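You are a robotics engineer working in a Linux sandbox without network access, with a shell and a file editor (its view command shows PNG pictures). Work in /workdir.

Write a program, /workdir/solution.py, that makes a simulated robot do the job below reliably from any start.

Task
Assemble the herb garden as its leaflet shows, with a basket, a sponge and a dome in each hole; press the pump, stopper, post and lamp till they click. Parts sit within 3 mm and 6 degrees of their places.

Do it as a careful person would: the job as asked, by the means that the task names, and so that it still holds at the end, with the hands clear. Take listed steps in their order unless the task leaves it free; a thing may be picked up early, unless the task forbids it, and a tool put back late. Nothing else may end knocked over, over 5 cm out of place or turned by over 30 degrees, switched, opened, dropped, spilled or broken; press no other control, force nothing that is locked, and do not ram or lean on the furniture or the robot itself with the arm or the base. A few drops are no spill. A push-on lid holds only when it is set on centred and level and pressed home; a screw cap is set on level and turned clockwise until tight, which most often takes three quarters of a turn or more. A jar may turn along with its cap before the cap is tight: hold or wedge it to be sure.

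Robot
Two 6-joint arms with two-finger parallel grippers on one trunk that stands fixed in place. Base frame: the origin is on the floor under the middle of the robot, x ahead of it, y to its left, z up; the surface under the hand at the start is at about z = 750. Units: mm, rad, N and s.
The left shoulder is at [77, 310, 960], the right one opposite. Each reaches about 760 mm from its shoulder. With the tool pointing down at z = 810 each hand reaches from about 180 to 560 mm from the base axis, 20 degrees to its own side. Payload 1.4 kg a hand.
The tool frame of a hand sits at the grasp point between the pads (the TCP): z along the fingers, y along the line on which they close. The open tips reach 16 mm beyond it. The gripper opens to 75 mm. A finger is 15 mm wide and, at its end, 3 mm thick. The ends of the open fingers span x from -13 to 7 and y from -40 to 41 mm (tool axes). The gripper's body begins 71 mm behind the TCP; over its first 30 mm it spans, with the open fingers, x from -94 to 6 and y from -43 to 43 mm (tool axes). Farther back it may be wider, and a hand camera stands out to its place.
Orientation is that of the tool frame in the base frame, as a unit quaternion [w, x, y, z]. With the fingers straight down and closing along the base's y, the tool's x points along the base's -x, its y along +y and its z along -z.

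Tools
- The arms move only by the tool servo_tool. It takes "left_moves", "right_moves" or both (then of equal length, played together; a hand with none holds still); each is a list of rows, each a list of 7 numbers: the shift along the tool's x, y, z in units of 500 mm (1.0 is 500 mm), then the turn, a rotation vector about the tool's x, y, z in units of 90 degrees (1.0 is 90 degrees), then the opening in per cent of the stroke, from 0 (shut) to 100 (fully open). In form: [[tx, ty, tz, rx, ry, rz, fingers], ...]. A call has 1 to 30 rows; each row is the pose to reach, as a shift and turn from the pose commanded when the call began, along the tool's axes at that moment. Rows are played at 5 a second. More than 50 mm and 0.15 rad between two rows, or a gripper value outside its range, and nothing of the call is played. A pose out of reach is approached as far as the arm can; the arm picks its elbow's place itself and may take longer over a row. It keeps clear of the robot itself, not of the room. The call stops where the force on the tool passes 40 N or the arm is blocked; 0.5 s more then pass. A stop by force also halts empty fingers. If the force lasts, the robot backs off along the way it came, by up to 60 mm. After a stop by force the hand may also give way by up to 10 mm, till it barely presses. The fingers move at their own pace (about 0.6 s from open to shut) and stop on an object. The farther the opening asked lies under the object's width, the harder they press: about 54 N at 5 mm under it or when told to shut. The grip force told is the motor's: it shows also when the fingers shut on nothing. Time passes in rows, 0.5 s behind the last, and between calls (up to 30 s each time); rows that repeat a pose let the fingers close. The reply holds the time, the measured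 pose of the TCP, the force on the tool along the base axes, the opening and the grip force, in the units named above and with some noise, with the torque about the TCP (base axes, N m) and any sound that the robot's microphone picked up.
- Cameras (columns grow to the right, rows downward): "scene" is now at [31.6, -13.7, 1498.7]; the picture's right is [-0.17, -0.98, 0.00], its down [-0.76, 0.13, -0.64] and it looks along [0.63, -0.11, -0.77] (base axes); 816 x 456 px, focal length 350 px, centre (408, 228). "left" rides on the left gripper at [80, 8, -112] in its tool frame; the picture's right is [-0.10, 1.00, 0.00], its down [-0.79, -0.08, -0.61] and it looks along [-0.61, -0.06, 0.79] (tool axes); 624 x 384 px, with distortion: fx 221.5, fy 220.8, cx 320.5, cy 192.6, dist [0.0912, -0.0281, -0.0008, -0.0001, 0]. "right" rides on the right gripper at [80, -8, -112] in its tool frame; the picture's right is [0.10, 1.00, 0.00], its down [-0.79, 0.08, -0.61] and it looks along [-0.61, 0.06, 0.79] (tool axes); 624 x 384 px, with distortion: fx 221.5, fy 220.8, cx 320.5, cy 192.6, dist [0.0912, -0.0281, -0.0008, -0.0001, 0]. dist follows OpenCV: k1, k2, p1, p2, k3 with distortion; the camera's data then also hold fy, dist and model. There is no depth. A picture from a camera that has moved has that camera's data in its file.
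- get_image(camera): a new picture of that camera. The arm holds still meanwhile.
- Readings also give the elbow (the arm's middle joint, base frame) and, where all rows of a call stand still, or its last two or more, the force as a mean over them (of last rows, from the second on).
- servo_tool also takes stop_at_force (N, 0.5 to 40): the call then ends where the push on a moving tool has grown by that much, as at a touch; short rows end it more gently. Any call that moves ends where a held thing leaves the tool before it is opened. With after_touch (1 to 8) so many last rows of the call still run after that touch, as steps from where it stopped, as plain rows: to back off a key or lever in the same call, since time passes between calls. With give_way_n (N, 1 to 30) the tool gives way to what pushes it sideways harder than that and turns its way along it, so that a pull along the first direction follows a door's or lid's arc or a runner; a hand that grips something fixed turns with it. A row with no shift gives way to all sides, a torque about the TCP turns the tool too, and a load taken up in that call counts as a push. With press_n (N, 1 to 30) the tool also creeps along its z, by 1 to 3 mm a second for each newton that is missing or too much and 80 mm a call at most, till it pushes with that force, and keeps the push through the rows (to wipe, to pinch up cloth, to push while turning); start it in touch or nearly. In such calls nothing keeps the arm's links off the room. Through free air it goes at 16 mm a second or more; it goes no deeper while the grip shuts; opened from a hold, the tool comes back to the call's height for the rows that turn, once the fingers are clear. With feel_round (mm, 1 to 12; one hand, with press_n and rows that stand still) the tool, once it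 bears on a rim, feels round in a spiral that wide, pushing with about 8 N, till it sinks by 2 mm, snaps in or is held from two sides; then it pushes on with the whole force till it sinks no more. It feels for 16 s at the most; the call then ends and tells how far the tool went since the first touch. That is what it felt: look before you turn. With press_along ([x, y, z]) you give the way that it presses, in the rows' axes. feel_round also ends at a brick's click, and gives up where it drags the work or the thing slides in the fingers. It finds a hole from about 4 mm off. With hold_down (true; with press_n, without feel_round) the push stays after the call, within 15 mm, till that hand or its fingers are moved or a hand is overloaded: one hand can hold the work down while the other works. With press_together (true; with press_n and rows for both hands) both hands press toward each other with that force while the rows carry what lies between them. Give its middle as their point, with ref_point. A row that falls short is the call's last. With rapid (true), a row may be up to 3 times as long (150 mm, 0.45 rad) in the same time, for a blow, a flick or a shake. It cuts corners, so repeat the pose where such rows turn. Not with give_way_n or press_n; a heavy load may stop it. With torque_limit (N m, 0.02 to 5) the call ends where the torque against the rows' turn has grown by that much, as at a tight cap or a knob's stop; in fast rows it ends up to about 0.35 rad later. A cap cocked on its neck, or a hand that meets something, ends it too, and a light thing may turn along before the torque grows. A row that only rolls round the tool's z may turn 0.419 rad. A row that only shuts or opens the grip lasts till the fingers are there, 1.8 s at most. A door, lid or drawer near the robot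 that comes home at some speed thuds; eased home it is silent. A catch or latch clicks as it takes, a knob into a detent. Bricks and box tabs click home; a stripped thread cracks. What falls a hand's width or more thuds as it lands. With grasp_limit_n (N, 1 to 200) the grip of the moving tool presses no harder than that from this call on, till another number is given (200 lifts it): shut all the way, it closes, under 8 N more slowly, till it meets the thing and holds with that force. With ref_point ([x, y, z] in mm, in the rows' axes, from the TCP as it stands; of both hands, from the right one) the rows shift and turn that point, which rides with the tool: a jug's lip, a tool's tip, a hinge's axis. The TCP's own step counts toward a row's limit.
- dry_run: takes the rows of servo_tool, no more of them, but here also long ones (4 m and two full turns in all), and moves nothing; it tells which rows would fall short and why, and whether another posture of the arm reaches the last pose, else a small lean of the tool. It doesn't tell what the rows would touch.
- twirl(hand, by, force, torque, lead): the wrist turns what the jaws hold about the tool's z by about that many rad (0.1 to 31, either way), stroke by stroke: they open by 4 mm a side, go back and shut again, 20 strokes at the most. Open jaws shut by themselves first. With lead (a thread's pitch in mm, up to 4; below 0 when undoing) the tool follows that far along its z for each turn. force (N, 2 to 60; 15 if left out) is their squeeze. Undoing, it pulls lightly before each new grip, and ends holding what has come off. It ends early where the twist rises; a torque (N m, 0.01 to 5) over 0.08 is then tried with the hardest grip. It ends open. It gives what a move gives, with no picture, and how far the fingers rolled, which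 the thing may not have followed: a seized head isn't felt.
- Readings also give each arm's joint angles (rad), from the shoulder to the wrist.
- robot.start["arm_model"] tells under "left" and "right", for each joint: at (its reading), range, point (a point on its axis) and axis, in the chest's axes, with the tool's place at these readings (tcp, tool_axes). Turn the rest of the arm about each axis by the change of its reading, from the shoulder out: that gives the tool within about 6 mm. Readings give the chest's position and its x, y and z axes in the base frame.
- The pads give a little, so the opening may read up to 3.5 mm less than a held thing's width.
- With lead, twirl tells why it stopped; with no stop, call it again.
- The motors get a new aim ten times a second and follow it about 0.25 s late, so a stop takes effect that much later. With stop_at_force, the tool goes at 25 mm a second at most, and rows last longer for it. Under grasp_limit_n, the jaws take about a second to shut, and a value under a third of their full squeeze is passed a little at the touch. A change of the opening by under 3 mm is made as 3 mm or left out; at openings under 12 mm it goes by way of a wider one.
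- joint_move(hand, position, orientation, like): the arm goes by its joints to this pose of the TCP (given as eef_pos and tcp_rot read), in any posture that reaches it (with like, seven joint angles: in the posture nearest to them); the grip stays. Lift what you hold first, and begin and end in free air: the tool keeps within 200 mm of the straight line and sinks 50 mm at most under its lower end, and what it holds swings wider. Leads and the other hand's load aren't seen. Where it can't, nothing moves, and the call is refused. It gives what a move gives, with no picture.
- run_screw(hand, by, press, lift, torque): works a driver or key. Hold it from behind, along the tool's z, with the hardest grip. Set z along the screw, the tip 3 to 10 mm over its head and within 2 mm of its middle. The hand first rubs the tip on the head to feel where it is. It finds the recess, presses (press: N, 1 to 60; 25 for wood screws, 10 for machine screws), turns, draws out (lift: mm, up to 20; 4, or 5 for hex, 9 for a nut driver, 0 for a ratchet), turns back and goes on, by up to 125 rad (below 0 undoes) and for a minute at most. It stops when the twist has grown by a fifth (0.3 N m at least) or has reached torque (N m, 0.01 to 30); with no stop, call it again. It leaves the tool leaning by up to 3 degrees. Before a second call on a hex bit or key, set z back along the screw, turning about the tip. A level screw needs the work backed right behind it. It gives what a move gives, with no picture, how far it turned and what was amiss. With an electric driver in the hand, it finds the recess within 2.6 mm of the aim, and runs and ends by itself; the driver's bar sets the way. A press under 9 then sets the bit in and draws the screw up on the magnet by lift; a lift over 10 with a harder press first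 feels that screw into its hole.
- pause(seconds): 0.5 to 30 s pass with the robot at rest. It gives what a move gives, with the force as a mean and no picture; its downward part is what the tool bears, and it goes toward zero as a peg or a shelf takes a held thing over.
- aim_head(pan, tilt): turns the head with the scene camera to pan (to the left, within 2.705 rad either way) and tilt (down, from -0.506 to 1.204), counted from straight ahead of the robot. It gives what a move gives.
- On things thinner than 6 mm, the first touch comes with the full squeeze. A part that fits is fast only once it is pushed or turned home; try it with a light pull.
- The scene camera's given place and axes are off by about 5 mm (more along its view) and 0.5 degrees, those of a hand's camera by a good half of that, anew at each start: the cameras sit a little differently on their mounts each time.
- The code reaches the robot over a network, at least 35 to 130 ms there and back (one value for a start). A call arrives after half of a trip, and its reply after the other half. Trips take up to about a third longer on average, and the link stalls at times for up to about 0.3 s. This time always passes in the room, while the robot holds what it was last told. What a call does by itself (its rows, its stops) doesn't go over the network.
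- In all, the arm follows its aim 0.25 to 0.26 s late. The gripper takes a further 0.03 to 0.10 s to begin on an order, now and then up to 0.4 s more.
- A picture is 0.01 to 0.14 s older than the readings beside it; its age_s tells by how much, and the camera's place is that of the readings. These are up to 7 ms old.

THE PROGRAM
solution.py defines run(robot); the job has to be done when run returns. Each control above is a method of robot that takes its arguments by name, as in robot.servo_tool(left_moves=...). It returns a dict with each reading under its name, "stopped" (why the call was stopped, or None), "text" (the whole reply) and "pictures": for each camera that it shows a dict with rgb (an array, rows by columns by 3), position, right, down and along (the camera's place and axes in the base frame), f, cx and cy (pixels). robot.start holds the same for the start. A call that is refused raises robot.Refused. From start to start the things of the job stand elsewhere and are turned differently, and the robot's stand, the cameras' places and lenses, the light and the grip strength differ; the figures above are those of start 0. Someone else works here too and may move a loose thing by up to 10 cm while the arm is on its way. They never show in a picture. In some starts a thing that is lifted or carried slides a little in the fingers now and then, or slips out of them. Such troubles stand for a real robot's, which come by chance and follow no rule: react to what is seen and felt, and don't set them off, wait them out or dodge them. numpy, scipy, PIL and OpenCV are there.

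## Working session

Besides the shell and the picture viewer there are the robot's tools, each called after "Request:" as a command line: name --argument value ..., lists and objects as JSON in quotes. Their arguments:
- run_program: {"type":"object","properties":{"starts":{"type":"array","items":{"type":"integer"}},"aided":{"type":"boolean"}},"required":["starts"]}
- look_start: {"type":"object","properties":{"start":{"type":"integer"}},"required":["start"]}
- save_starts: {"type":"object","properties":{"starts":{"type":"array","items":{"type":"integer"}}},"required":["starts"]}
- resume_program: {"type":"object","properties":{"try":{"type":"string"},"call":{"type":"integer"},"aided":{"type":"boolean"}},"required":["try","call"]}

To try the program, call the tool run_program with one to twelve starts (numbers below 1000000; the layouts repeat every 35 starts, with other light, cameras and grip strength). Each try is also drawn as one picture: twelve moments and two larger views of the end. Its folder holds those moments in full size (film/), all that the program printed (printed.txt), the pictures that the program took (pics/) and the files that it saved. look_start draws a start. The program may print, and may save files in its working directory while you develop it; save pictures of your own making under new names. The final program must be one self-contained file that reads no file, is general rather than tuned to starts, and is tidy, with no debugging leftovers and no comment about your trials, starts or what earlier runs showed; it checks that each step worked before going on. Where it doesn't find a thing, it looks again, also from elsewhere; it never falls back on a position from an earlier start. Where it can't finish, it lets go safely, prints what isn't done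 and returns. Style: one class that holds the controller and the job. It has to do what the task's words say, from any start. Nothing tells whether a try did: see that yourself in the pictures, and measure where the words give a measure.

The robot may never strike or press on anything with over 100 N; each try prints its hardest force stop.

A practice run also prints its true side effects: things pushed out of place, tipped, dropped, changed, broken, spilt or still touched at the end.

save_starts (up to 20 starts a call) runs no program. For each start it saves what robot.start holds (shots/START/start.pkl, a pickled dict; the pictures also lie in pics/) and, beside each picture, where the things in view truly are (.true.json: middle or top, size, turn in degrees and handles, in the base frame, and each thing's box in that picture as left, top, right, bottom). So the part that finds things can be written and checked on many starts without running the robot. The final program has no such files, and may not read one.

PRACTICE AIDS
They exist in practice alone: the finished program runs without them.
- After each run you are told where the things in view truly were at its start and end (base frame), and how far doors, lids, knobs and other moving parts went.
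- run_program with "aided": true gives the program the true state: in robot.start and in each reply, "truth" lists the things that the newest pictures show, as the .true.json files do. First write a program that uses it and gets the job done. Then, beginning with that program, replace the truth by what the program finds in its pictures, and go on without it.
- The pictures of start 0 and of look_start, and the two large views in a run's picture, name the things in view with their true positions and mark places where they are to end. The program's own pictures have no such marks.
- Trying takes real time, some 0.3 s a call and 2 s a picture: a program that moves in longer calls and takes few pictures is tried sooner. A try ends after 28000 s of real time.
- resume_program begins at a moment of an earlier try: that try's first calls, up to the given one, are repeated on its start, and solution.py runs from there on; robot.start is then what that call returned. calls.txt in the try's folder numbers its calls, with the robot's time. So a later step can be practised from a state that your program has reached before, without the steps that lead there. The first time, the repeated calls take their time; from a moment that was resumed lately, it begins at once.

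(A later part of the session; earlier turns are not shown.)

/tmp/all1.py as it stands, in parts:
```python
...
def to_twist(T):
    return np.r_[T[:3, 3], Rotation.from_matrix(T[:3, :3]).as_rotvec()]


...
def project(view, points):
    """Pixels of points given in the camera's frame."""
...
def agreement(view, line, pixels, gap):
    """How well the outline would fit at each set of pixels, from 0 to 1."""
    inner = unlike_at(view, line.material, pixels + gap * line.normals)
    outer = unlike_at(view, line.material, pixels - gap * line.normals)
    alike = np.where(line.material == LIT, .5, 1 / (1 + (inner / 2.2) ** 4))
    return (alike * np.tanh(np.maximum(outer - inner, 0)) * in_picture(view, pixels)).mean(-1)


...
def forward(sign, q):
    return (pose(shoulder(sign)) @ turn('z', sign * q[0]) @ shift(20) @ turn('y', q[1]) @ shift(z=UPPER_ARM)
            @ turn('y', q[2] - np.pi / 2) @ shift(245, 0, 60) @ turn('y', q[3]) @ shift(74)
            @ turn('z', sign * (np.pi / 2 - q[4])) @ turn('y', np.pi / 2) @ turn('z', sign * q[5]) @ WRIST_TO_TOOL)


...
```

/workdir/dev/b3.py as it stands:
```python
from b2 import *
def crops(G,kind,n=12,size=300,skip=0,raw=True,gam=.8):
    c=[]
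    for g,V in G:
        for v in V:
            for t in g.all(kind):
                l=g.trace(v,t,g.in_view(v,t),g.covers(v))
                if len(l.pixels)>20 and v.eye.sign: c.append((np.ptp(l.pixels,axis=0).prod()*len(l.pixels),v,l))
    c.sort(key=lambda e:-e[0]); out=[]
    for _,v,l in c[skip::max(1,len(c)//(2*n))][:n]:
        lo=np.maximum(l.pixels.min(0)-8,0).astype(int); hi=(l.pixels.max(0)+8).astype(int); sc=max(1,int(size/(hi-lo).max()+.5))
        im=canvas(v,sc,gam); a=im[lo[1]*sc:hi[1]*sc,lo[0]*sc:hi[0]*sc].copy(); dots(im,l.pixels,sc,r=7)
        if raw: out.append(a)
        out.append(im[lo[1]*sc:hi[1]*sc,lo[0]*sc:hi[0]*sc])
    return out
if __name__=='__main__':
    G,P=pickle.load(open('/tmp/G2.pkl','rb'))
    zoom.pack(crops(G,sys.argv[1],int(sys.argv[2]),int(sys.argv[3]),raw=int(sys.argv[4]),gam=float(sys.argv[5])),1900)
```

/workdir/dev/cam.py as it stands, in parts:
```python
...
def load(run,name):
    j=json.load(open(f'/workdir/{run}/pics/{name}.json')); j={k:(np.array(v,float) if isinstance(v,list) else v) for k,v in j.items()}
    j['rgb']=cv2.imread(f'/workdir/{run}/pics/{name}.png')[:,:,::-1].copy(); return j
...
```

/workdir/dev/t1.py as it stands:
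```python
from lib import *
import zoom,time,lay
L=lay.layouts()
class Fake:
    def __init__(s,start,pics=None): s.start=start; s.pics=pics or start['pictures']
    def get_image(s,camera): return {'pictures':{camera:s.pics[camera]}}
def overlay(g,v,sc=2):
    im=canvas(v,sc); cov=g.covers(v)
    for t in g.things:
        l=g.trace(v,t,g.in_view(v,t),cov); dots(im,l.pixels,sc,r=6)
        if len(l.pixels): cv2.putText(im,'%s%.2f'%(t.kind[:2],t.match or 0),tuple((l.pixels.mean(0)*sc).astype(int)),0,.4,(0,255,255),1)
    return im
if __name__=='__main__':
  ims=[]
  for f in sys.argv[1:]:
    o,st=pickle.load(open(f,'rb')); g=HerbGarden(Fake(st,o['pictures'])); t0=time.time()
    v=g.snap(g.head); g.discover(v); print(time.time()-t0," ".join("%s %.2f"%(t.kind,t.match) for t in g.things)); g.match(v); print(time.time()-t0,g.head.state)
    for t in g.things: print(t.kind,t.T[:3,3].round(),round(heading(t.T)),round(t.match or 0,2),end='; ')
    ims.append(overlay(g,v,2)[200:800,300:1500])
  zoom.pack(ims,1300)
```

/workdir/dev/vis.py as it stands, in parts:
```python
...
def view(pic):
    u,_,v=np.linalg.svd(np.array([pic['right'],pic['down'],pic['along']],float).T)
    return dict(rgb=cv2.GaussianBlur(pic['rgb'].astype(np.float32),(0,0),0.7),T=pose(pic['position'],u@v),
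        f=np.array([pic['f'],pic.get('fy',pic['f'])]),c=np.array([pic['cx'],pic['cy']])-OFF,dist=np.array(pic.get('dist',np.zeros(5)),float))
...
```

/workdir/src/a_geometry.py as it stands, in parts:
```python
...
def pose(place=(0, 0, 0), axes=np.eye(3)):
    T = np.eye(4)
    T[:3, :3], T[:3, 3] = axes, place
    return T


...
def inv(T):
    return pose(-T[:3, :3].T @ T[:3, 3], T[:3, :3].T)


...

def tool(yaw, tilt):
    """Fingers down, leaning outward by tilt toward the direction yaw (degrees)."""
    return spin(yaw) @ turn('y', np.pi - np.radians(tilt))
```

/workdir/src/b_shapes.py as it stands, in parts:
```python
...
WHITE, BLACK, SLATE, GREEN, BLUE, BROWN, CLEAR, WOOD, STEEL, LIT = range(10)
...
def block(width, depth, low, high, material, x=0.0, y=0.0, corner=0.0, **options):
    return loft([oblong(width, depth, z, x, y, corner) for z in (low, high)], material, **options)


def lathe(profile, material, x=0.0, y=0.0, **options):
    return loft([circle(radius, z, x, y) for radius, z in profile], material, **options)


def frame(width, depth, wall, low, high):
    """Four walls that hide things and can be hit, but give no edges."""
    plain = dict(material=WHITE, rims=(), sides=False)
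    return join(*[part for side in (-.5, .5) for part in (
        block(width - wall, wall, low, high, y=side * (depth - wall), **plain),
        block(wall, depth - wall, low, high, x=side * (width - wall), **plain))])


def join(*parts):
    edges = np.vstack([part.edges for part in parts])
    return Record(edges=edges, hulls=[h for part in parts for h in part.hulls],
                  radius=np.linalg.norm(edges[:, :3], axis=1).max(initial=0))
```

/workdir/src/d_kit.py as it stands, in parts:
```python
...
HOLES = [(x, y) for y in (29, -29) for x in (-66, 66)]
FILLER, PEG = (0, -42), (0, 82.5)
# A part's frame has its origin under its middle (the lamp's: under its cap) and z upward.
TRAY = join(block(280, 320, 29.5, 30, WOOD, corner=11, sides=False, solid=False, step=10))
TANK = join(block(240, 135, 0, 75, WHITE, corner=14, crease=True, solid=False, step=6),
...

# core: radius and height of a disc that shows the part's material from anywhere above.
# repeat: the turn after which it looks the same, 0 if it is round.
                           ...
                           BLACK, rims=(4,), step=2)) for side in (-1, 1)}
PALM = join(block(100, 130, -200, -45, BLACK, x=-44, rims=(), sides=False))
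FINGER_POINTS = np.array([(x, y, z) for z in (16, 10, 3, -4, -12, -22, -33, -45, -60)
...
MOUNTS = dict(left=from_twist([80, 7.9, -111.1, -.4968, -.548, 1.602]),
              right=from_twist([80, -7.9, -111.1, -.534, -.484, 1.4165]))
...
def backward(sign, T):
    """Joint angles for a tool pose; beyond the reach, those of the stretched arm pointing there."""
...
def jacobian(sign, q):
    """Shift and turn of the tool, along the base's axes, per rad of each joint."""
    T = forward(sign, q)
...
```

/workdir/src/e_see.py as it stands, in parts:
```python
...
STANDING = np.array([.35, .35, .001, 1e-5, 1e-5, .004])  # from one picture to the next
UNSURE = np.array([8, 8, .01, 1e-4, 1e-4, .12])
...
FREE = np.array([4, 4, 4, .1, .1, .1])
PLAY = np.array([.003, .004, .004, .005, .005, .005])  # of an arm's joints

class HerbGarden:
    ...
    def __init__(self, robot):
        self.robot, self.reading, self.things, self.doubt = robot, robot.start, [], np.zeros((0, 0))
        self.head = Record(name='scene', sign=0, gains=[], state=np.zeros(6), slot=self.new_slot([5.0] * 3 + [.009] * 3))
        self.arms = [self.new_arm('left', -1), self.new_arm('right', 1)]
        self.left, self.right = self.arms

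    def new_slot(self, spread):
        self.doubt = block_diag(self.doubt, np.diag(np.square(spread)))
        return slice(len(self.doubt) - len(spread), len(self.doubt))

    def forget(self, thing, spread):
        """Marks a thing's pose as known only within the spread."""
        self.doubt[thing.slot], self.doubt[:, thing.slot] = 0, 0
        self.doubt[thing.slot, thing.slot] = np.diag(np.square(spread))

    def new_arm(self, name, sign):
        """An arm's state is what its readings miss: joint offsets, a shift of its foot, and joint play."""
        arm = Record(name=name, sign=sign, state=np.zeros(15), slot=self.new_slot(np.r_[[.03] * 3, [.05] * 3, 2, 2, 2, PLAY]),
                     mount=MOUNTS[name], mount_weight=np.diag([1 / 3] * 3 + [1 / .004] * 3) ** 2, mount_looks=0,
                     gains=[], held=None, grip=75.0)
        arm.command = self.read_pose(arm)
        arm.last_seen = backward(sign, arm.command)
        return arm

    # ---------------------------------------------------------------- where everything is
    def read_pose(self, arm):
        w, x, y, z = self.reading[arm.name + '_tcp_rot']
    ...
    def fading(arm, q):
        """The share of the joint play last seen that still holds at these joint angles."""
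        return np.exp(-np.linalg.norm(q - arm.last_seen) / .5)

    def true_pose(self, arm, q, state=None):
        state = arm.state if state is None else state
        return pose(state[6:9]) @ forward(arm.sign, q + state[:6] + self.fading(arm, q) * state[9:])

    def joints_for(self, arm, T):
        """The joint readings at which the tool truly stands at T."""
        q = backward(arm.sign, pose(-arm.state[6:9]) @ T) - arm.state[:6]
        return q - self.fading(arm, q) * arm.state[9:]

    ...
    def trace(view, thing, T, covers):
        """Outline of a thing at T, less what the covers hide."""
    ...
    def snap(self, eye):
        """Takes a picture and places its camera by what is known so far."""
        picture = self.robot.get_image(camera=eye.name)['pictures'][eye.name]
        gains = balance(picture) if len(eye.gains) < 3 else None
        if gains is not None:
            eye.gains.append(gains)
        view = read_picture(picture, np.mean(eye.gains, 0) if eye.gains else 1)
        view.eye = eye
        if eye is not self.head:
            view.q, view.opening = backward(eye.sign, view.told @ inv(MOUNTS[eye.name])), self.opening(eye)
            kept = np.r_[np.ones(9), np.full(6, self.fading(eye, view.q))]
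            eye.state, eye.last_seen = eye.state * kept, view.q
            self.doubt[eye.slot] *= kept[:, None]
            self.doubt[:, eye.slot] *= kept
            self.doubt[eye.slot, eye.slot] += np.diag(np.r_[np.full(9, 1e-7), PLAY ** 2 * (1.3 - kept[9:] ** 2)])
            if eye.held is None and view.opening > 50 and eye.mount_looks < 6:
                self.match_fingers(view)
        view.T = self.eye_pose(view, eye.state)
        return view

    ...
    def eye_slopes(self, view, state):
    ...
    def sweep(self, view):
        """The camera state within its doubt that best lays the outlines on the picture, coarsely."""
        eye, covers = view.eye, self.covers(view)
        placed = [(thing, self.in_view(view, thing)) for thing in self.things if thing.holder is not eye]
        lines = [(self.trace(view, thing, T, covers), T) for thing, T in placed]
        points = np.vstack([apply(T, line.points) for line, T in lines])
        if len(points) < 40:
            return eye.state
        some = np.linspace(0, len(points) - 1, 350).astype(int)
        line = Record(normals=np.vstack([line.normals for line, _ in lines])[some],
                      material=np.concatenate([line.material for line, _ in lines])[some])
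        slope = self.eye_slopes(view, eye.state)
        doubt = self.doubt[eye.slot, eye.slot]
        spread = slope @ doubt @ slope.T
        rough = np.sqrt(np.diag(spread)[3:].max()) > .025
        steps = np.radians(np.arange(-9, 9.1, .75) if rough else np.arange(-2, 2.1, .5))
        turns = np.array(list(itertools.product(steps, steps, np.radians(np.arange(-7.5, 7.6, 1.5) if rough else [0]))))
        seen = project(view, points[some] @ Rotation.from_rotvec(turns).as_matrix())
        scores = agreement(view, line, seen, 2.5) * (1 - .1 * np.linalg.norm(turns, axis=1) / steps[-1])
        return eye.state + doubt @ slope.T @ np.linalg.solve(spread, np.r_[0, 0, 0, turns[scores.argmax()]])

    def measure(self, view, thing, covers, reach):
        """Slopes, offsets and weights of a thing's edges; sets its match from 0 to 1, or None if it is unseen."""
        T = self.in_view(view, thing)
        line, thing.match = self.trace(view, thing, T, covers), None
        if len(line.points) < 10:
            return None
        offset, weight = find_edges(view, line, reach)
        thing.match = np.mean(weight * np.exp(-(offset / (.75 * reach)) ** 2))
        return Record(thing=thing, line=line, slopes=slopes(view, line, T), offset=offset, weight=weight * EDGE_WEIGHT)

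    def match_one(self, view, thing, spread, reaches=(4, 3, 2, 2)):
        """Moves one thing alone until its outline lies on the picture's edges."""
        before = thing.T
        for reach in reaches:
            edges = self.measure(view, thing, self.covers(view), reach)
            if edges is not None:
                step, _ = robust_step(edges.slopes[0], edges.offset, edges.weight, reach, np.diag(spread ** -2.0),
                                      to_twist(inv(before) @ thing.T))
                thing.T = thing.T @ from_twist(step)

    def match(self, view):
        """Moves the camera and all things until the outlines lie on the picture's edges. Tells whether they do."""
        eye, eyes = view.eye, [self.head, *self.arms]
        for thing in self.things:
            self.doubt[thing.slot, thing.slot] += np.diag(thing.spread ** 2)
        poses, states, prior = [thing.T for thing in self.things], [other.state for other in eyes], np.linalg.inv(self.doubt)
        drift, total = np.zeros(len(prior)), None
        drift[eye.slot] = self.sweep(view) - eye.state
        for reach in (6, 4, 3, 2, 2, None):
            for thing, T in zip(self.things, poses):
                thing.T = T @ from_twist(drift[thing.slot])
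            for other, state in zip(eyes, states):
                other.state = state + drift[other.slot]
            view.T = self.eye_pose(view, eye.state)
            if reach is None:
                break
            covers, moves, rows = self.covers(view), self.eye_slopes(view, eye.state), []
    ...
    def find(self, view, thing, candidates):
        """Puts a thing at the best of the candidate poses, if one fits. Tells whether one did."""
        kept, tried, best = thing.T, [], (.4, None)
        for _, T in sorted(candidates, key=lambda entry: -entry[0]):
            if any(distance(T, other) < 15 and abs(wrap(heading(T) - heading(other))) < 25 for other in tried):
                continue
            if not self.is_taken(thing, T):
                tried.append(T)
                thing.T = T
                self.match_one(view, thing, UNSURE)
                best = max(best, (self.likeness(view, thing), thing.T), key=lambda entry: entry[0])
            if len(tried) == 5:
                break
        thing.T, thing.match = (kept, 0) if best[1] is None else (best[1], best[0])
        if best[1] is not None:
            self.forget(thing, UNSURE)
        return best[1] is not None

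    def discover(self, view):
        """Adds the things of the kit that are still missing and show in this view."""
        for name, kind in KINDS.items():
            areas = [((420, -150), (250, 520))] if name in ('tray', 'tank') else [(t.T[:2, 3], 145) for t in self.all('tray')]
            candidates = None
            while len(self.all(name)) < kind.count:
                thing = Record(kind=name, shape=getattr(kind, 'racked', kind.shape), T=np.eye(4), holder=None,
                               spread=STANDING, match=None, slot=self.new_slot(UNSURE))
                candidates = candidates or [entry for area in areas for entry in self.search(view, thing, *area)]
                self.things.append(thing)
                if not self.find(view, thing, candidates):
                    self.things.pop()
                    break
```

```bash
cd /workdir; cp -r src /tmp/src_v1; python3 - <<'EOF'
import re
def sub(f,a,b,n=1):
    s=open(f).read(); assert s.count(a)>=1,(f,a); open(f,'w').write(s.replace(a,b) if n==0 else s.replace(a,b,n))
f='src/a_geometry.py'
sub(f,'''def tool(yaw, tilt):''','''def covariance(spread, frame=np.eye(4)):
    """Covariance of a pose whose shifts and turns have this spread in a frame that rides on it."""
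    axes = frame[:3, :3]
    moved = np.block([[axes, np.cross(frame[:3, 3], axes.T).T], [np.zeros((3, 3)), axes]]) * spread
    return moved @ moved.T


def level(T):
    """The frame at a pose's origin that has the base's axes, relative to that pose."""
    return pose(axes=T[:3, :3].T)


def tool(yaw, tilt):''')
f='src/b_shapes.py'
sub(f,'''def frame(width''','''def without(shape, x, y):
    """The shape less its edges within these ranges of x and y, where two faces run into one."""
    inside = (np.digitize(shape.edges[:, 0], x) == 1) & (np.digitize(shape.edges[:, 1], y) == 1)
    return Record(edges=shape.edges[~inside], hulls=shape.hulls, radius=shape.radius)


def frame(width''')
s=open('src/d_kit.py').read()
a=s.index('TRAY = join'); b=s.index('# core: radius')
s=s[:a]+'''TOP = dict(material=LIT, rims=(1,), crease=True, sides=False)
UNSEEN = dict(material=LIT, rims=(), sides=False)
TRAY = join(block(279.6, 320.2, 29.5, 30, WOOD, corner=11, sides=False, solid=False, step=10))
TANK = join(without(join(block(240, 135, 0, 75, corner=14, solid=False, step=5, **TOP),
                         block(36, 31, 0, 75, y=82, **TOP)), (-18.5, 18.5), (66, 69)),
            block(231, 126, 4, 75, corner=10, hole=True, step=5, **TOP),
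            frame(240, 135, 4, 0, 75), block(232, 127, 0, 4, **UNSEEN), block(15, 15, 75, 96, BLACK, *PEG, step=2),
            block(50, 40, 5.5, 12, GREEN, solid=False), block(43, 33.5, 5.5, 12, GREEN, hole=True), frame(50, 40, 3, 4, 12))
PUMP = join(block(41.3, 31.2, 0, 29.5, SLATE, crease=True, step=2), lathe([(4, 30), (4, 42)], **UNSEEN))
DECK = join(block(230, 125.5, 0, 4, GREEN, corner=10, sides=False, step=6),
            *[lathe([(17, 0), (17, 4)], GREEN, *hole, hole=True, rims=(1,)) for hole in HOLES],
            lathe([(9.8, 0), (9.8, 4)], GREEN, *FILLER, hole=True, rims=(1,)), block(12, 34, 4, 27, y=5, **UNSEEN))
STOPPER = join(lathe([(12.8, 7.7), (12.8, 19.3)], BLUE, crease=True), lathe([(9.4, 0), (9.4, 8)], BLUE, rims=(0,)))
COLLAR = join(lathe([(19.5, 36), (20, 44)], BLACK), lathe([(20, 44), (19, 48.3)], **TOP),
              lathe([(15.4, 36), (15.4, 48.3)], hole=True, **TOP))
BASKET = join(COLLAR, lathe([(11, 0), (15.5, 36)], BLACK, rims=(0,), sides=False))
RACK = lathe([(30, 0), (30, 19)], **UNSEEN)
RACKED_BASKET = join(RACK, COLLAR, lathe([(15, 20), (15.5, 36)], BLACK, rims=(0,), sides=False))
DIMPLE = lathe([(3.6, 50), (3.6, 55)], hole=True, **TOP)
SPONGE = join(lathe([(9.5, 0), (13.6, 55)], BROWN, crease=True), DIMPLE)
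RACKED_SPONGE = join(RACK, lathe([(11.9, 20), (13.6, 55)], BROWN, crease=True), DIMPLE)
DOME = join(lathe([(23.5, 0), (22.9, 25.7), (21.5, 29.3), (17.5, 32.4), (11.5, 34.8), (4, 36)], CLEAR))
POST = join(block(24, 24, 0, 159, STEEL, step=5), block(15, 15, 159, 180, BLACK, step=2))
LAMP = without(join(block(198.6, 47.5, 0, 16.2, y=-82.5, corner=12, step=5, **TOP), block(28, 45.5, 0, 16.2, y=-36.3, **TOP),
                    block(32.4, 27.3, 0, 27.7, step=2, **TOP)), (-13.5, 13.5), (-62, -56))

'''+s[b:]
s=s.replace("PALM = join(block(100, 130, -200, -45, BLACK, x=-44, rims=(), sides=False))","PALM = join(block(100, 130, -200, -45, x=-44, **UNSEEN))")
open('src/d_kit.py','w').write(s)

f='src/e_see.py'
sub(f,'''        self.head = Record(name='scene', sign=0, gains=[], state=np.zeros(6), slot=self.new_slot([5.0] * 3 + [.009] * 3))''','''        self.head = Record(name='scene', sign=0, gains=[], state=np.zeros(6), slot=self.new_slot(covariance(HEAD_ERROR)))''')
sub(f,'''PLAY = np''','''HEAD_ERROR = np.array([5, 5, 7, .009, .009, .009])
PLAY = np''')
sub(f,'''    def new_slot(self, spread):
        self.doubt = block_diag(self.doubt, np.diag(np.square(spread)))
        return slice(len(self.doubt) - len(spread), len(self.doubt))

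    def forget(self, thing, spread):
        """Marks a thing's pose as known only within the spread."""
        self.doubt[thing.slot], self.doubt[:, thing.slot] = 0, 0
        self.doubt[thing.slot, thing.slot] = np.diag(np.square(spread))
''','''    def new_slot(self, doubt):
        self.doubt = block_diag(self.doubt, doubt)
        return slice(len(self.doubt) - len(doubt), len(self.doubt))

    def forget(self, thing, doubt):
        """Marks a thing's pose as known only within this covariance."""
        self.doubt[thing.slot], self.doubt[:, thing.slot] = 0, 0
        self.doubt[thing.slot, thing.slot] = doubt
''')
sub(f,'''        arm = Record(name=name, sign=sign, state=np.zeros(15), slot=self.new_slot(np.r_[[.03] * 3, [.05] * 3, 2, 2, 2, PLAY]),
                     mount=MOUNTS[name], mount_weight=np.diag([1 / 3] * 3 + [1 / .004] * 3) ** 2, mount_looks=0,
                     gains=[], held=None, grip=75.0)
        arm.command = self.read_pose(arm)
        arm.last_seen = backward(sign, arm.command)
        return arm
''','''        arm = Record(name=name, sign=sign, state=np.zeros(15), mount=MOUNTS[name], mount_looks=0, gains=[], held=None,
                     mount_weight=np.diag([1 / 3] * 3 + [1 / .004] * 3) ** 2, grip=75.0)
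        arm.command = self.read_pose(arm)
        arm.last_seen = backward(sign, arm.command)
        tip = jacobian(sign, backward(sign, pose((400, -200 * sign, 830)) @ tool(0, 0)))[:3] / 7
        offsets = np.linalg.inv(np.diag([.03, .05, .05, .06, .05, .05]) ** 2 * 1.0) + tip.T @ tip
        arm.slot = self.new_slot(block_diag(np.linalg.inv(offsets), np.diag(np.r_[2, 2, 2, PLAY] ** 2)))
        return arm
''')
sub(f,"np.linalg.inv(np.diag([.03, .05, .05, .06, .05, .05]) ** 2 * 1.0) + tip.T @ tip","np.eye(6) / .05 ** 2 + tip.T @ tip")
sub(f,'''        seen = project(view, points[some] @ Rotation.from_rotvec(turns).as_matrix())
        scores = agreement(view, line, seen, 2.5) * (1 - .1 * np.linalg.norm(turns, axis=1) / steps[-1])
        return eye.state + doubt @ slope.T @ np.linalg.solve(spread, np.r_[0, 0, 0, turns[scores.argmax()]])''','''        changes = turns @ np.linalg.solve(spread[3:, 3:], slope[3:] @ doubt)
        seen = project(view, (points[some] - (changes @ slope[:3].T)[:, None]) @ Rotation.from_rotvec(turns).as_matrix())
        scores = agreement(view, line, seen, 2.5) * (1 - .1 * np.linalg.norm(turns, axis=1) / steps[-1])
        return eye.state + changes[scores.argmax()]''')
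sub(f,"def match_one(self, view, thing, spread, reaches","def match_one(self, view, thing, doubt, reaches")
sub(f,"np.diag(spread ** -2.0),","np.linalg.inv(doubt),")
sub(f,"+= np.diag(thing.spread ** 2)","+= thing.drift")
sub(f,"self.match_one(view, thing, UNSURE)","self.match_one(view, thing, covariance(UNSURE, level(T)))")
sub(f,"self.forget(thing, UNSURE)","self.forget(thing, covariance(UNSURE, level(thing.T)))")
sub(f,"spread=STANDING, match=None, slot=self.new_slot(UNSURE))","drift=covariance(STANDING), match=None, slot=self.new_slot(covariance(UNSURE)))")
sub(f,"for reach in (6, 4, 3, 2, 2, None):","for reach in (7, 5, 4, 3, 3, 2, 2, None):")
EOF
cd dev; python3 t4.py 010_start1 010_start3 010_start12 010_start23 010_start7 010_start27
```

```text
010_start1 tr 2 0.67 ta 1 0.57 de 1 0.95 la 1 0.71 po 1 0.65 st 1 0.86 do 4 0.79 ba 4 0.43 sp 4 0.56 pu 1 0.61 [90, 93, -80] -79.0
   scene 8.4  [] [] tr90 tr85 ta75 de98 la98 po67 st95 do84 do81 do74 do73 ba61 ba62 ba59 ba59 sp86 sp83 sp86 sp81 pu67
   left 0.7 [ 14. -15.  12. -14.  35.  31.] [-0.3 -0.1  0. ] [ 0. -0. -0. -0.  0.  0.] tr80 tr88 ta80 de94 la93 po73 st96 do71 do83 do74 do65 ba61 ba67 ba56 sp75 sp78 sp78 sp81 pu57
   left 0.3 [ 13. -12.  13. -15.  34.  30.] [-0.1 -0.3  0. ] [-0.  2.  0. -0. -0.  0.] tr84 tr85 ta83 de90 la92 do63 do62 ba68 ba59 ba59 ba65 sp71 sp72 sp73 sp76
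   right 0.5 [ 24. -75.  71. -82.   7.  -3.] [-1.2  0.4 -0.1] [ 1. -2. -1. -2. -1.  0.] tr72 tr89 ta76 la96 po74 st82 do74 do71 do75 do78 ba47 ba56 ba49 sp73 sp77 sp70 sp72 pu53
   right 0.2 [ -0. -42.  37. -80.  -5. -38.] [-5.8  1.7  0. ] [-5.  0.  1. -2.  1. -4.] tr93 ta79 de97 la98 po75 ba65
010_start3 tr 2 0.63 ta 1 0.58 de 1 0.93 la 1 0.71 po 1 0.72 st 1 0.89 do 4 0.84 ba 4 0.48 sp 4 0.55 pu 1 0.60 [90, 90, -90] -90.0
   scene 9.7  [] [] tr93 tr93 ta79 de97 la98 po73 st93 do85 do85 do85 do76 ba60 ba57 ba59 ba57 sp81 sp74 sp79 sp77 pu68
   left 0.7 [  5.  11. -21. -17.  16. -45.] [0.9 0.3 0.2] [-0. -0. -2. -2.  1. -1.] tr90 tr77 ta76 de93 la92 st96 do65 do82 do67 do79 ba65 ba56 ba60 sp76 sp75 sp78 sp67 pu54
   left 0.3 [  4.   7. -18. -15.  18. -46.] [ 2.   0.  -0.1] [ 0.  1. -2.  1.  2. -0.] tr91 tr82 ta73 de88 la96 do58 do57 ba63 ba69 ba71 ba57 sp75 sp75 sp69 sp70 pu71
   right 0.5 [-18.  36. -49.  31. -10.  33.] [1.4 0.8 0.7] [-0.  0. -1. -0.  0.  0.] tr90 tr64 ta83 de99 la96 po61 st81 do79 do73 do77 do80 ba37 ba55 sp69 sp81 sp74 pu54
   right 0.2 [-11.  25. -35.  27. -13.  45.] [ 2.9  1.  -0. ] [ 3.  1. -1. -2. -5.  4.] tr89 ta78 de97 la98 po51 ba51
010_start12 tr 2 0.66 ta 1 0.59 de 1 0.96 la 1 0.73 po 1 0.78 st 1 0.90 do 4 0.84 ba 4 0.56 sp 4 0.64 pu 1 0.61 [90, 90, 86] 86.0
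   scene 9.9  [] [] tr90 tr91 ta77 de98 la98 po79 st95 do90 do85 do81 do80 ba68 ba66 ba64 ba64 sp89 sp87 sp87 sp84 pu65
   left 0.6 [  2.  41. -50.  36.  24. -17.] [ 1.1 -0.4  0.3] [-0.  1. -1. -0.  1. -0.] tr94 tr77 ta70 de95 la93 po73 st96 do76 do63 do69 do77 ba57 ba66 ba56 ba75 sp75 sp60 sp75 sp75 pu54
   left 0.3 [  3.  23. -31.  34.  26. -12.] [ 3.6 -2.   0.2] [-0.  0. -3.  2.  2.  1.] tr92 tr83 ta61 de89 la92 po47 do66 do65 do57 ba52 ba59 ba57 ba70 sp73 sp71 sp69 sp71 pu61
   right 0.5 [  3.  -5.   3.  -6.  15. -19.] [ 0.  -0.3  0. ] [-0. -0. -0. -0.  0. -0.] tr92 tr70 ta76 la96 po69 st77 do56 do75 do74 do77 ba50 sp67 sp51 sp65 pu52
   right 0.2 [  6.  -5.   3.  -3.  11. -13.] [ 0.3 -0.8 -0.1] [ 1.  1.  0.  1. -5.  1.] tr94 ta73 de98 la98 po55 ba65
010_start23 tr 2 0.63 ta 1 0.61 de 1 0.96 la 1 0.72 po 1 0.70 st 1 0.91 do 4 0.84 ba 4 0.49 sp 4 0.56 pu 1 0.61 [90, 90, -12] -12.0
   scene 9.6  [] [] tr94 tr95 ta84 de98 la99 po72 st95 do82 do78 do73 do77 ba59 ba62 ba59 ba59 sp82 sp79 sp82 sp72 pu70
   left 0.6 [ 3.  7. -8. -2. -5. -4.] [ 0.2 -0.3  0. ] [ 0.  0. -0. -0. -0.  0.] tr92 tr77 ta67 de95 la94 po72 st93 do81 do77 do72 do75 ba65 ba59 ba59 sp70 sp56 sp63 sp72 pu53
   left 0.3 [ -2.   2.  -6.   0.  -6. -10.] [ 0.7 -1.  -0. ] [-1. -1. -1.  2.  0. -1.] tr90 tr86 ta75 de83 la93 po56 do29 do71 do61 ba62 ba66 ba73 ba54 sp69 sp71 sp75 sp70 pu79
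   right 0.5 [ -9.  36. -34.  40.  38.  -7.] [ 0.9 -0.3  0. ] [-1.  1.  0.  1.  2. -0.] tr86 tr91 ta82 la97 po67 st80 do66 do62 do79 do83 ba71 sp79 sp75 sp77 pu51
   right 0.2 [ 1.  9. -6. 38. 37.  9.] [ 4.5  1.7 -0. ] [ 4. -0. -1.  0. -4.  3.] tr73 tr96 ta80 de97 la98 po59 ba40
010_start7 tr 2 0.61 ta 1 0.64 de 1 0.93 la 1 0.73 po 1 0.75 st 1 0.93 do 4 0.86 ba 4 0.58 sp 4 0.64 pu 1 0.58 [90, 90, -56] -56.0
   scene 11.7  [] [] tr92 tr94 ta82 de97 la98 po74 st97 do84 do83 do83 do81 ba60 ba66 ba63 ba61 sp83 sp84 sp77 sp81 pu58
   left 0.7 [-38.  24. -25.  37. -18. -46.] [0.3 1.8 0.1] [-1.  1.  0.  1.  1. -1.] tr84 tr81 ta82 de92 la91 po51 st97 do63 do72 do83 do69 ba54 ba60 ba55 sp65 sp70 sp76 sp74 pu55
   left 0.3 [-34.  15. -20.  44. -16. -40.] [ 1.6  1.9 -0.2] [ 1. -0. -1.  5.  1.  1.] tr86 tr76 ta81 de89 la94 do63 do72 do80 ba61 ba60 ba70 ba56 sp73 sp72 sp70 sp74 pu61
   right 0.5 [ 28.  53. -68.  48.  50. -44.] [1.2 1.1 0.6] [ 0.  1. -1. -0.  1. -1.] tr85 tr71 ta78 la95 po57 st79 do70 do65 do63 do76 ba49 sp88 sp91 sp62 pu56
   right 0.2 [ 27.  20. -21.  32.  43. -46.] [3.4 5.3 0.7] [ 5. -1.  2.  1. -7.  4.] tr67 tr92 ta76 de97 la98 po70 ba50 ba50
010_start27 tr 2 0.64 ta 1 0.64 de 1 0.96 la 1 0.73 po 1 0.69 st 1 0.92 do 4 0.83 ba 4 0.59 sp 4 0.64 pu 1 0.65 [90, 90, 31] 32.0
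   scene 11.9  [] [] tr67 tr78 ta80 de96 la98 po67 st97 do82 do84 do76 do77 ba67 ba68 ba68 ba67 sp87 sp92 sp86 sp88 pu73
   left 0.7 [ -7. -56.  43. -50.   5.  71.] [-0.7  0.3  0.3] [-0. -2. -1. -1.  0.  1.] tr78 tr76 ta75 de92 la94 po41 st92 do74 do80 do71 do75 ba53 ba65 ba66 sp73 sp77 sp75 sp60 pu54
   left 0.3 [ -2. -39.  37. -58.   5.  76.] [-1.9  2.   0.5] [ 1.  3.  3. -4. -1.  1.] tr43 tr84 ta79 de85 la92 po62 do55 do35 do65 ba67 ba58 ba72 ba55 sp73 sp76 sp50 sp72
   right 0.5 [  5.  64. -47.  22.  36.   6.] [ 1.5  0.5 -0.5] [-0.  2.  0. -1.  1. -0.] tr51 tr65 ta77 de99 la97 po69 st83 do74 do61 do64 do74 ba56 sp57 sp73 sp75 pu51
   right 0.2 [  7.  59. -42.  24.  33.   8.] [ 2.2  0.8 -0.4] [ 1.  0.  1.  2. -4.  0.] tr17 ta12 de24 la45 po04 ba25
```

```bash
cd /workdir; python3 - <<'EOF'
def sub(f,a,b,n=1):
    s=open(f).read(); assert s.count(a)>=1,(f,a); open(f,'w').write(s.replace(a,b,n))
f='src/e_see.py'
s=open(f).read()
a=s.index("        slope = self.eye_slopes(view, eye.state)\n        doubt"); b=s.index("    def measure(")
s=s[:a]+'''        slope, doubt = self.eye_slopes(view, eye.state), self.doubt[eye.slot, eye.slot]
        spread = slope @ doubt @ slope.T
        root, random = np.linalg.cholesky(spread), np.random.default_rng(0)
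        best = np.zeros((1, 6))
        for count, width, gap in ((8000 if np.trace(spread[3:, 3:]) > .001 else 1500, 1.3, 3), (600, .4, 2.5), (400, .15, 2)):
            tries = np.vstack([best, best[np.arange(count) % len(best)] + width * random.normal(size=(count, 6))])
            moves = tries @ root.T
            seen = project(view, (points[some] - moves[:, None, :3]) @ Rotation.from_rotvec(moves[:, 3:]).as_matrix())
            best = tries[np.argsort(-agreement(view, line, seen, gap) * (1 - .004 * (tries ** 2).sum(1)))[:10]]
        return eye.state + doubt @ slope.T @ np.linalg.solve(spread, root @ best[0])

'''+s[b:]
s=s.replace("np.linspace(0, len(points) - 1, 350)","np.linspace(0, len(points) - 1, 250)")
s=s.replace("PLAY = np.array([.003, .004, .004, .005, .005, .005])  # of an arm's joints","PLAY = np.array([3, 3, 3, .003, .004, .004, .006, .006, .006])  # of an arm's foot and joints")
s=s.replace("np.diag(np.r_[2, 2, 2, PLAY] ** 2)","np.diag(PLAY ** 2)")
s=s.replace("""        state = arm.state if state is None else state
        return pose(state[6:9]) @ forward(arm.sign, q + state[:6] + self.fading(arm, q) * state[9:])""","""        state = arm.state if state is None else state
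        play = self.fading(arm, q) * state[6:]
        return pose(play[:3]) @ forward(arm.sign, q + state[:6] + play[3:])""")
s=s.replace("""        q = backward(arm.sign, pose(-arm.state[6:9]) @ T) - arm.state[:6]
        return q - self.fading(arm, q) * arm.state[9:]""","""        play = self.fading(arm, backward(arm.sign, T) - arm.state[:6]) * arm.state[6:]
        return backward(arm.sign, pose(-play[:3]) @ T) - arm.state[:6] - play[3:]""")
s=s.replace("np.exp(-np.linalg.norm(q - arm.last_seen) / .5)","np.exp(-(np.linalg.norm(q - arm.last_seen) / .9) ** 2)")
s=s.replace("kept = np.r_[np.ones(9), np.full(6, self.fading(eye, view.q))]","kept = np.r_[np.ones(6), np.full(9, self.fading(eye, view.q))]")
s=s.replace("np.diag(np.r_[np.full(9, 1e-7), PLAY ** 2 * (1.3 - kept[9:] ** 2)])","np.diag(np.r_[np.full(6, 1e-7), PLAY ** 2 * (1.15 - kept[6:] ** 2)])")
open(f,'w').write(s)
EOF
cd dev; python3 t4.py 010_start1 010_start3 010_start12 010_start23 010_start7 010_start27 | grep -v scene | cut -c1-150
cat > w2.py <<'EOF'
from b5 import *
G,P=pickle.load(open('/tmp/G3.pkl','rb'))
for g,V in G:
    for v in V[1:]:
        R=forward(v.eye.sign,v.q); T=v.T@inv(v.eye.mount)
        print(v.eye.name[0],R[:3,3].round(),(T[:3,3]-R[:3,3]).round(1),np.degrees(to_twist(T@inv(R))[3:]).round(2))
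EOF
python3 w2.py
```

```text
010_start1 tr 2 0.67 ta 1 0.57 de 1 0.95 la 1 0.71 po 1 0.65 st 1 0.86 do 4 0.79 ba 4 0.43 sp 4 0.56 pu 1 0.61 [90, 93, -80] -79.0
   left 0.6 [ 13. -14.  12. -14.  35.  30.] [-0.6 -0.3  0. ] [ 0. -0. -0. -0.  1.  1.] tr80 tr90 ta80 de94 la93 po73 st96 do70 do83 do75 do66 ba61 ba6
   left 0.4 [ 13. -11.  11. -14.  34.  30.] [ 0.1 -0.2 -0.4] [-0.  1.  1.  1. -0.  1.] tr84 tr85 ta83 de90 la92 do63 do62 ba68 ba59 ba59 ba65 sp71 sp7
   right 0.5 [ 21. -71.  66. -81.   6.  -5.] [-2.6  0.8 -0.2] [ 1. -2. -1. -2. -1.  0.] tr71 tr89 ta76 la96 po74 st82 do75 do71 do79 do79 ba48 ba56 ba
   right 0.3 [  1. -64.  63. -84.  -3. -31.] [-6.3 -2.6 -1.1] [-2. -1.  0. -1.  1. -2.] tr92 ta80 de98 la98 po75 ba64
010_start3 tr 2 0.63 ta 1 0.58 de 1 0.93 la 1 0.71 po 1 0.72 st 1 0.89 do 4 0.84 ba 4 0.48 sp 4 0.55 pu 1 0.60 [90, 90, -90] -90.0
   left 0.6 [  6.   7. -17. -18.  17. -44.] [2.1 0.7 0.3] [-0. -0. -1. -2.  1. -1.] tr90 tr77 ta76 de93 la92 st96 do64 do82 do67 do79 ba65 ba56 ba60 s
   left 0.4 [  5.   8. -19. -14.  18. -45.] [3.1 0.2 0.6] [-0.  0. -0.  0.  2. -1.] tr90 tr84 ta74 de88 la96 do59 do57 ba63 ba69 ba71 ba57 sp75 sp75 s
   right 0.6 [-18.  31. -39.  26. -10.  33.] [2.8 1.6 1.2] [-0.  0. -1. -0.  0.  0.] tr90 tr73 ta83 de99 la96 po61 st82 do78 do73 do77 do79 ba37 ba55 
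   right 0.3 [-12.  34. -45.  28. -13.  42.] [ 2.7  3.1 -0.1] [ 1. -0. -1. -2. -5.  3.] tr88 ta77 de97 la98 po51 ba54
010_start12 tr 2 0.66 ta 1 0.59 de 1 0.96 la 1 0.73 po 1 0.78 st 1 0.90 do 4 0.84 ba 4 0.56 sp 4 0.64 pu 1 0.61 [90, 90, 86] 86.0
   left 0.6 [  3.  37. -44.  33.  24. -16.] [ 2.3 -0.9  0.6] [-0.  1. -0. -0.  1. -0.] tr94 tr78 ta70 de95 la93 po73 st96 do76 do63 do69 do77 ba57 ba6
   left 0.4 [  2.  34. -45.  38.  24. -15.] [ 4.1 -2.3  2. ] [-1.  0. -1.  1.  1.  1.] tr90 tr82 ta62 de89 la93 po46 do69 do64 do56 ba53 ba59 ba58 ba7
   right 0.6 [  1.  -3.   0.  -5.  15. -18.] [ 0.3 -0.8  0.1] [-0. -0. -0. -0.  1. -0.] tr92 tr65 ta76 la96 po69 st78 do55 do73 do78 do77 ba50 sp67 sp
   right 0.3 [  4.  -1.  -1.  -2.  11. -14.] [ 1.1 -0.   0.1] [ 0.  1.  0.  1. -5.  1.] tr93 ta74 de98 la98 po54 ba64
010_start23 tr 2 0.63 ta 1 0.61 de 1 0.96 la 1 0.72 po 1 0.70 st 1 0.91 do 4 0.84 ba 4 0.49 sp 4 0.56 pu 1 0.61 [90, 90, -12] -12.0
   left 0.6 [ 2.  6. -7. -2. -5. -4.] [ 0.5 -0.6  0. ] [ 0.  0. -0. -1. -0.  0.] tr92 tr77 ta67 de95 la94 po72 st93 do82 do77 do72 do75 ba65 ba59 ba59
   left 0.4 [ 0.  4. -8.  1. -5. -7.] [ 1.  -0.2  0.6] [-0.  0. -0.  1.  0. -0.] tr90 tr86 ta76 de83 la93 po56 do31 do71 do61 ba62 ba67 ba73 ba55 sp69
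   right 0.6 [ -7.  34. -32.  39.  37.  -6.] [ 2.1 -0.8  0. ] [-1.  1.  0.  1.  2. -0.] tr85 tr89 ta82 la97 po67 st80 do65 do62 do79 do83 ba71 sp80 sp
   right 0.3 [  3.  31. -28.  39.  36.   6.] [ 2.5  4.5 -0.6] [ 1.  0. -0. -1. -4.  2.] tr82 tr96 ta80 de97 la98 po56 ba48
010_start7 tr 2 0.61 ta 1 0.64 de 1 0.93 la 1 0.73 po 1 0.75 st 1 0.93 do 4 0.86 ba 4 0.58 sp 4 0.64 pu 1 0.58 [90, 90, -56] -56.0
   left 0.6 [-32.  23. -24.  36. -16. -40.] [0.7 3.8 0.3] [-1.  1.  0.  1.  1. -1.] tr84 tr79 ta82 de92 la91 po50 st97 do61 do72 do82 do69 ba53 ba60 b
   left 0.4 [-33.  20. -24.  43. -16. -40.] [1.8 2.5 1.4] [-1.  1.  1.  3.  1. -1.] tr85 tr77 ta81 de89 la95 do64 do70 do78 ba61 ba61 ba70 ba56 sp73 s
   right 0.5 [ 28.  49. -59.  44.  51. -42.] [2.5 2.4 1.1] [ 0.  1. -1. -0.  1. -1.] tr85 tr78 ta78 la95 po57 st78 do69 do64 do63 do79 ba49 sp88 sp90 
   right 0.3 [ 35.  36. -41.  37.  45. -36.] [-0.9  6.8 -0.2] [ 2. -0.  0. -0. -7.  1.] tr66 tr92 ta75 de98 la98 po69 ba52
010_start27 tr 2 0.64 ta 1 0.64 de 1 0.96 la 1 0.73 po 1 0.69 st 1 0.92 do 4 0.83 ba 4 0.59 sp 4 0.64 pu 1 0.65 [90, 90, 31] 32.0
   left 0.6 [ -8. -53.  42. -52.   4.  70.] [-1.5  0.7  0.7] [-0. -2. -1. -2.  0.  1.] tr78 tr76 ta75 de92 la94 po41 st92 do74 do78 do69 do75 ba53 ba6
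   left 0.4 [ -4. -46.  43. -58.   5.  74.] [-2.5  0.9 -1.6] [ 0.  0.  1. -1. -1.  0.] tr43 tr86 ta79 de88 la93 po61 do56 do25 do69 ba67 ba57 ba71 ba5
   right 0.6 [  9.  57. -44.  26.  36.   9.] [ 3.   1.5 -1. ] [-0.  2.  0. -0.  1.  0.] tr51 tr63 ta77 de99 la97 po69 st84 do75 do62 do65 do73 ba56 sp
   right 0.3 [ 34.  36. -23.  31.  37.  37.] [2.2 9.9 0.2] [ 2.  0.  2.  3. -6.  1.] tr94 ta77 de97 la98 po66 ba58
l [372.  99. 930.] [ 2.1 -1.2  1.3] [ 0.65 -1.62  1.94]
l [473.  48. 881.] [ 2.6 -1.3  0.9] [ 0.82 -1.29  1.97]
r [ 385. -200.  949.] [2.9 8.  6.2] [ 1.03 -5.07  1.91]
r [ 394. -470.  899.] [ 0.1 -6.1  6.8] [-2.77 -4.33  1.9 ]
l [389. 266. 930.] [10.2  2.5  2.9] [ 1.49 -1.88 -2.79]
l [488. 215. 879.] [10.4  1.1  2.3] [ 1.43 -1.82 -2.84]
r [399. -36. 950.] [ 6.2 -0.4 -2. ] [ 0.2   1.34 -3.02]
r [ 409. -303.  897.] [6.7 4.1 0. ] [ 1.58  1.06 -3.04]
l [338.  65. 928.] [ 4.7  2.5 -1.4] [ 2.23  0.26 -0.7 ]
l [438.  15. 880.] [ 4.6  3.1 -1.9] [ 2.3   0.46 -0.55]
r [ 349. -235.  948.] [ 1.4 -2.9  0.8] [-1.07 -0.68  0.88]
r [ 360. -503.  899.] [ 0.8 -0.7  0.4] [-0.52  0.07  1.06]
l [290. 215. 930.] [ 0.6 -2.7  0.4] [-0.25 -0.11 -0.83]
l [388. 166. 879.] [ 0.4 -2.   0.8] [-0.15 -0.04 -0.85]
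r [299. -84. 949.] [  4.3 -10.1  -2.9] [-3.41  0.29 -0.91]
r [ 309. -354.  899.] [-2.6  0.5 -1.5] [-1.25  2.72 -0.8 ]
l [340. 265. 930.] [-3.5 11.2 -1.2] [-0.07  2.21 -0.65]
l [439. 214. 879.] [-2.9 14.  -1.3] [ 0.22  2.39 -0.67]
r [350. -35. 948.] [ 3.   4.4 -2.7] [-4.15 -0.61  3.3 ]
r [ 360. -305.  900.] [-1.1 11.1 -0.6] [-2.71  1.89  3.39]
l [240. 115. 930.] [-0.9 -5.5  3.5] [-3.68 -2.28  3.99]
l [338.  66. 879.] [-2.7 -6.   3.7] [-3.08 -2.25  3.82]
r [ 250. -185.  948.] [ 5.9 -2.5 -2.4] [-3.01  1.13 -0.88]
r [ 260. -455.  900.] [-1.2 15.5 -3.5] [ 0.76  3.33 -0.6 ]
```

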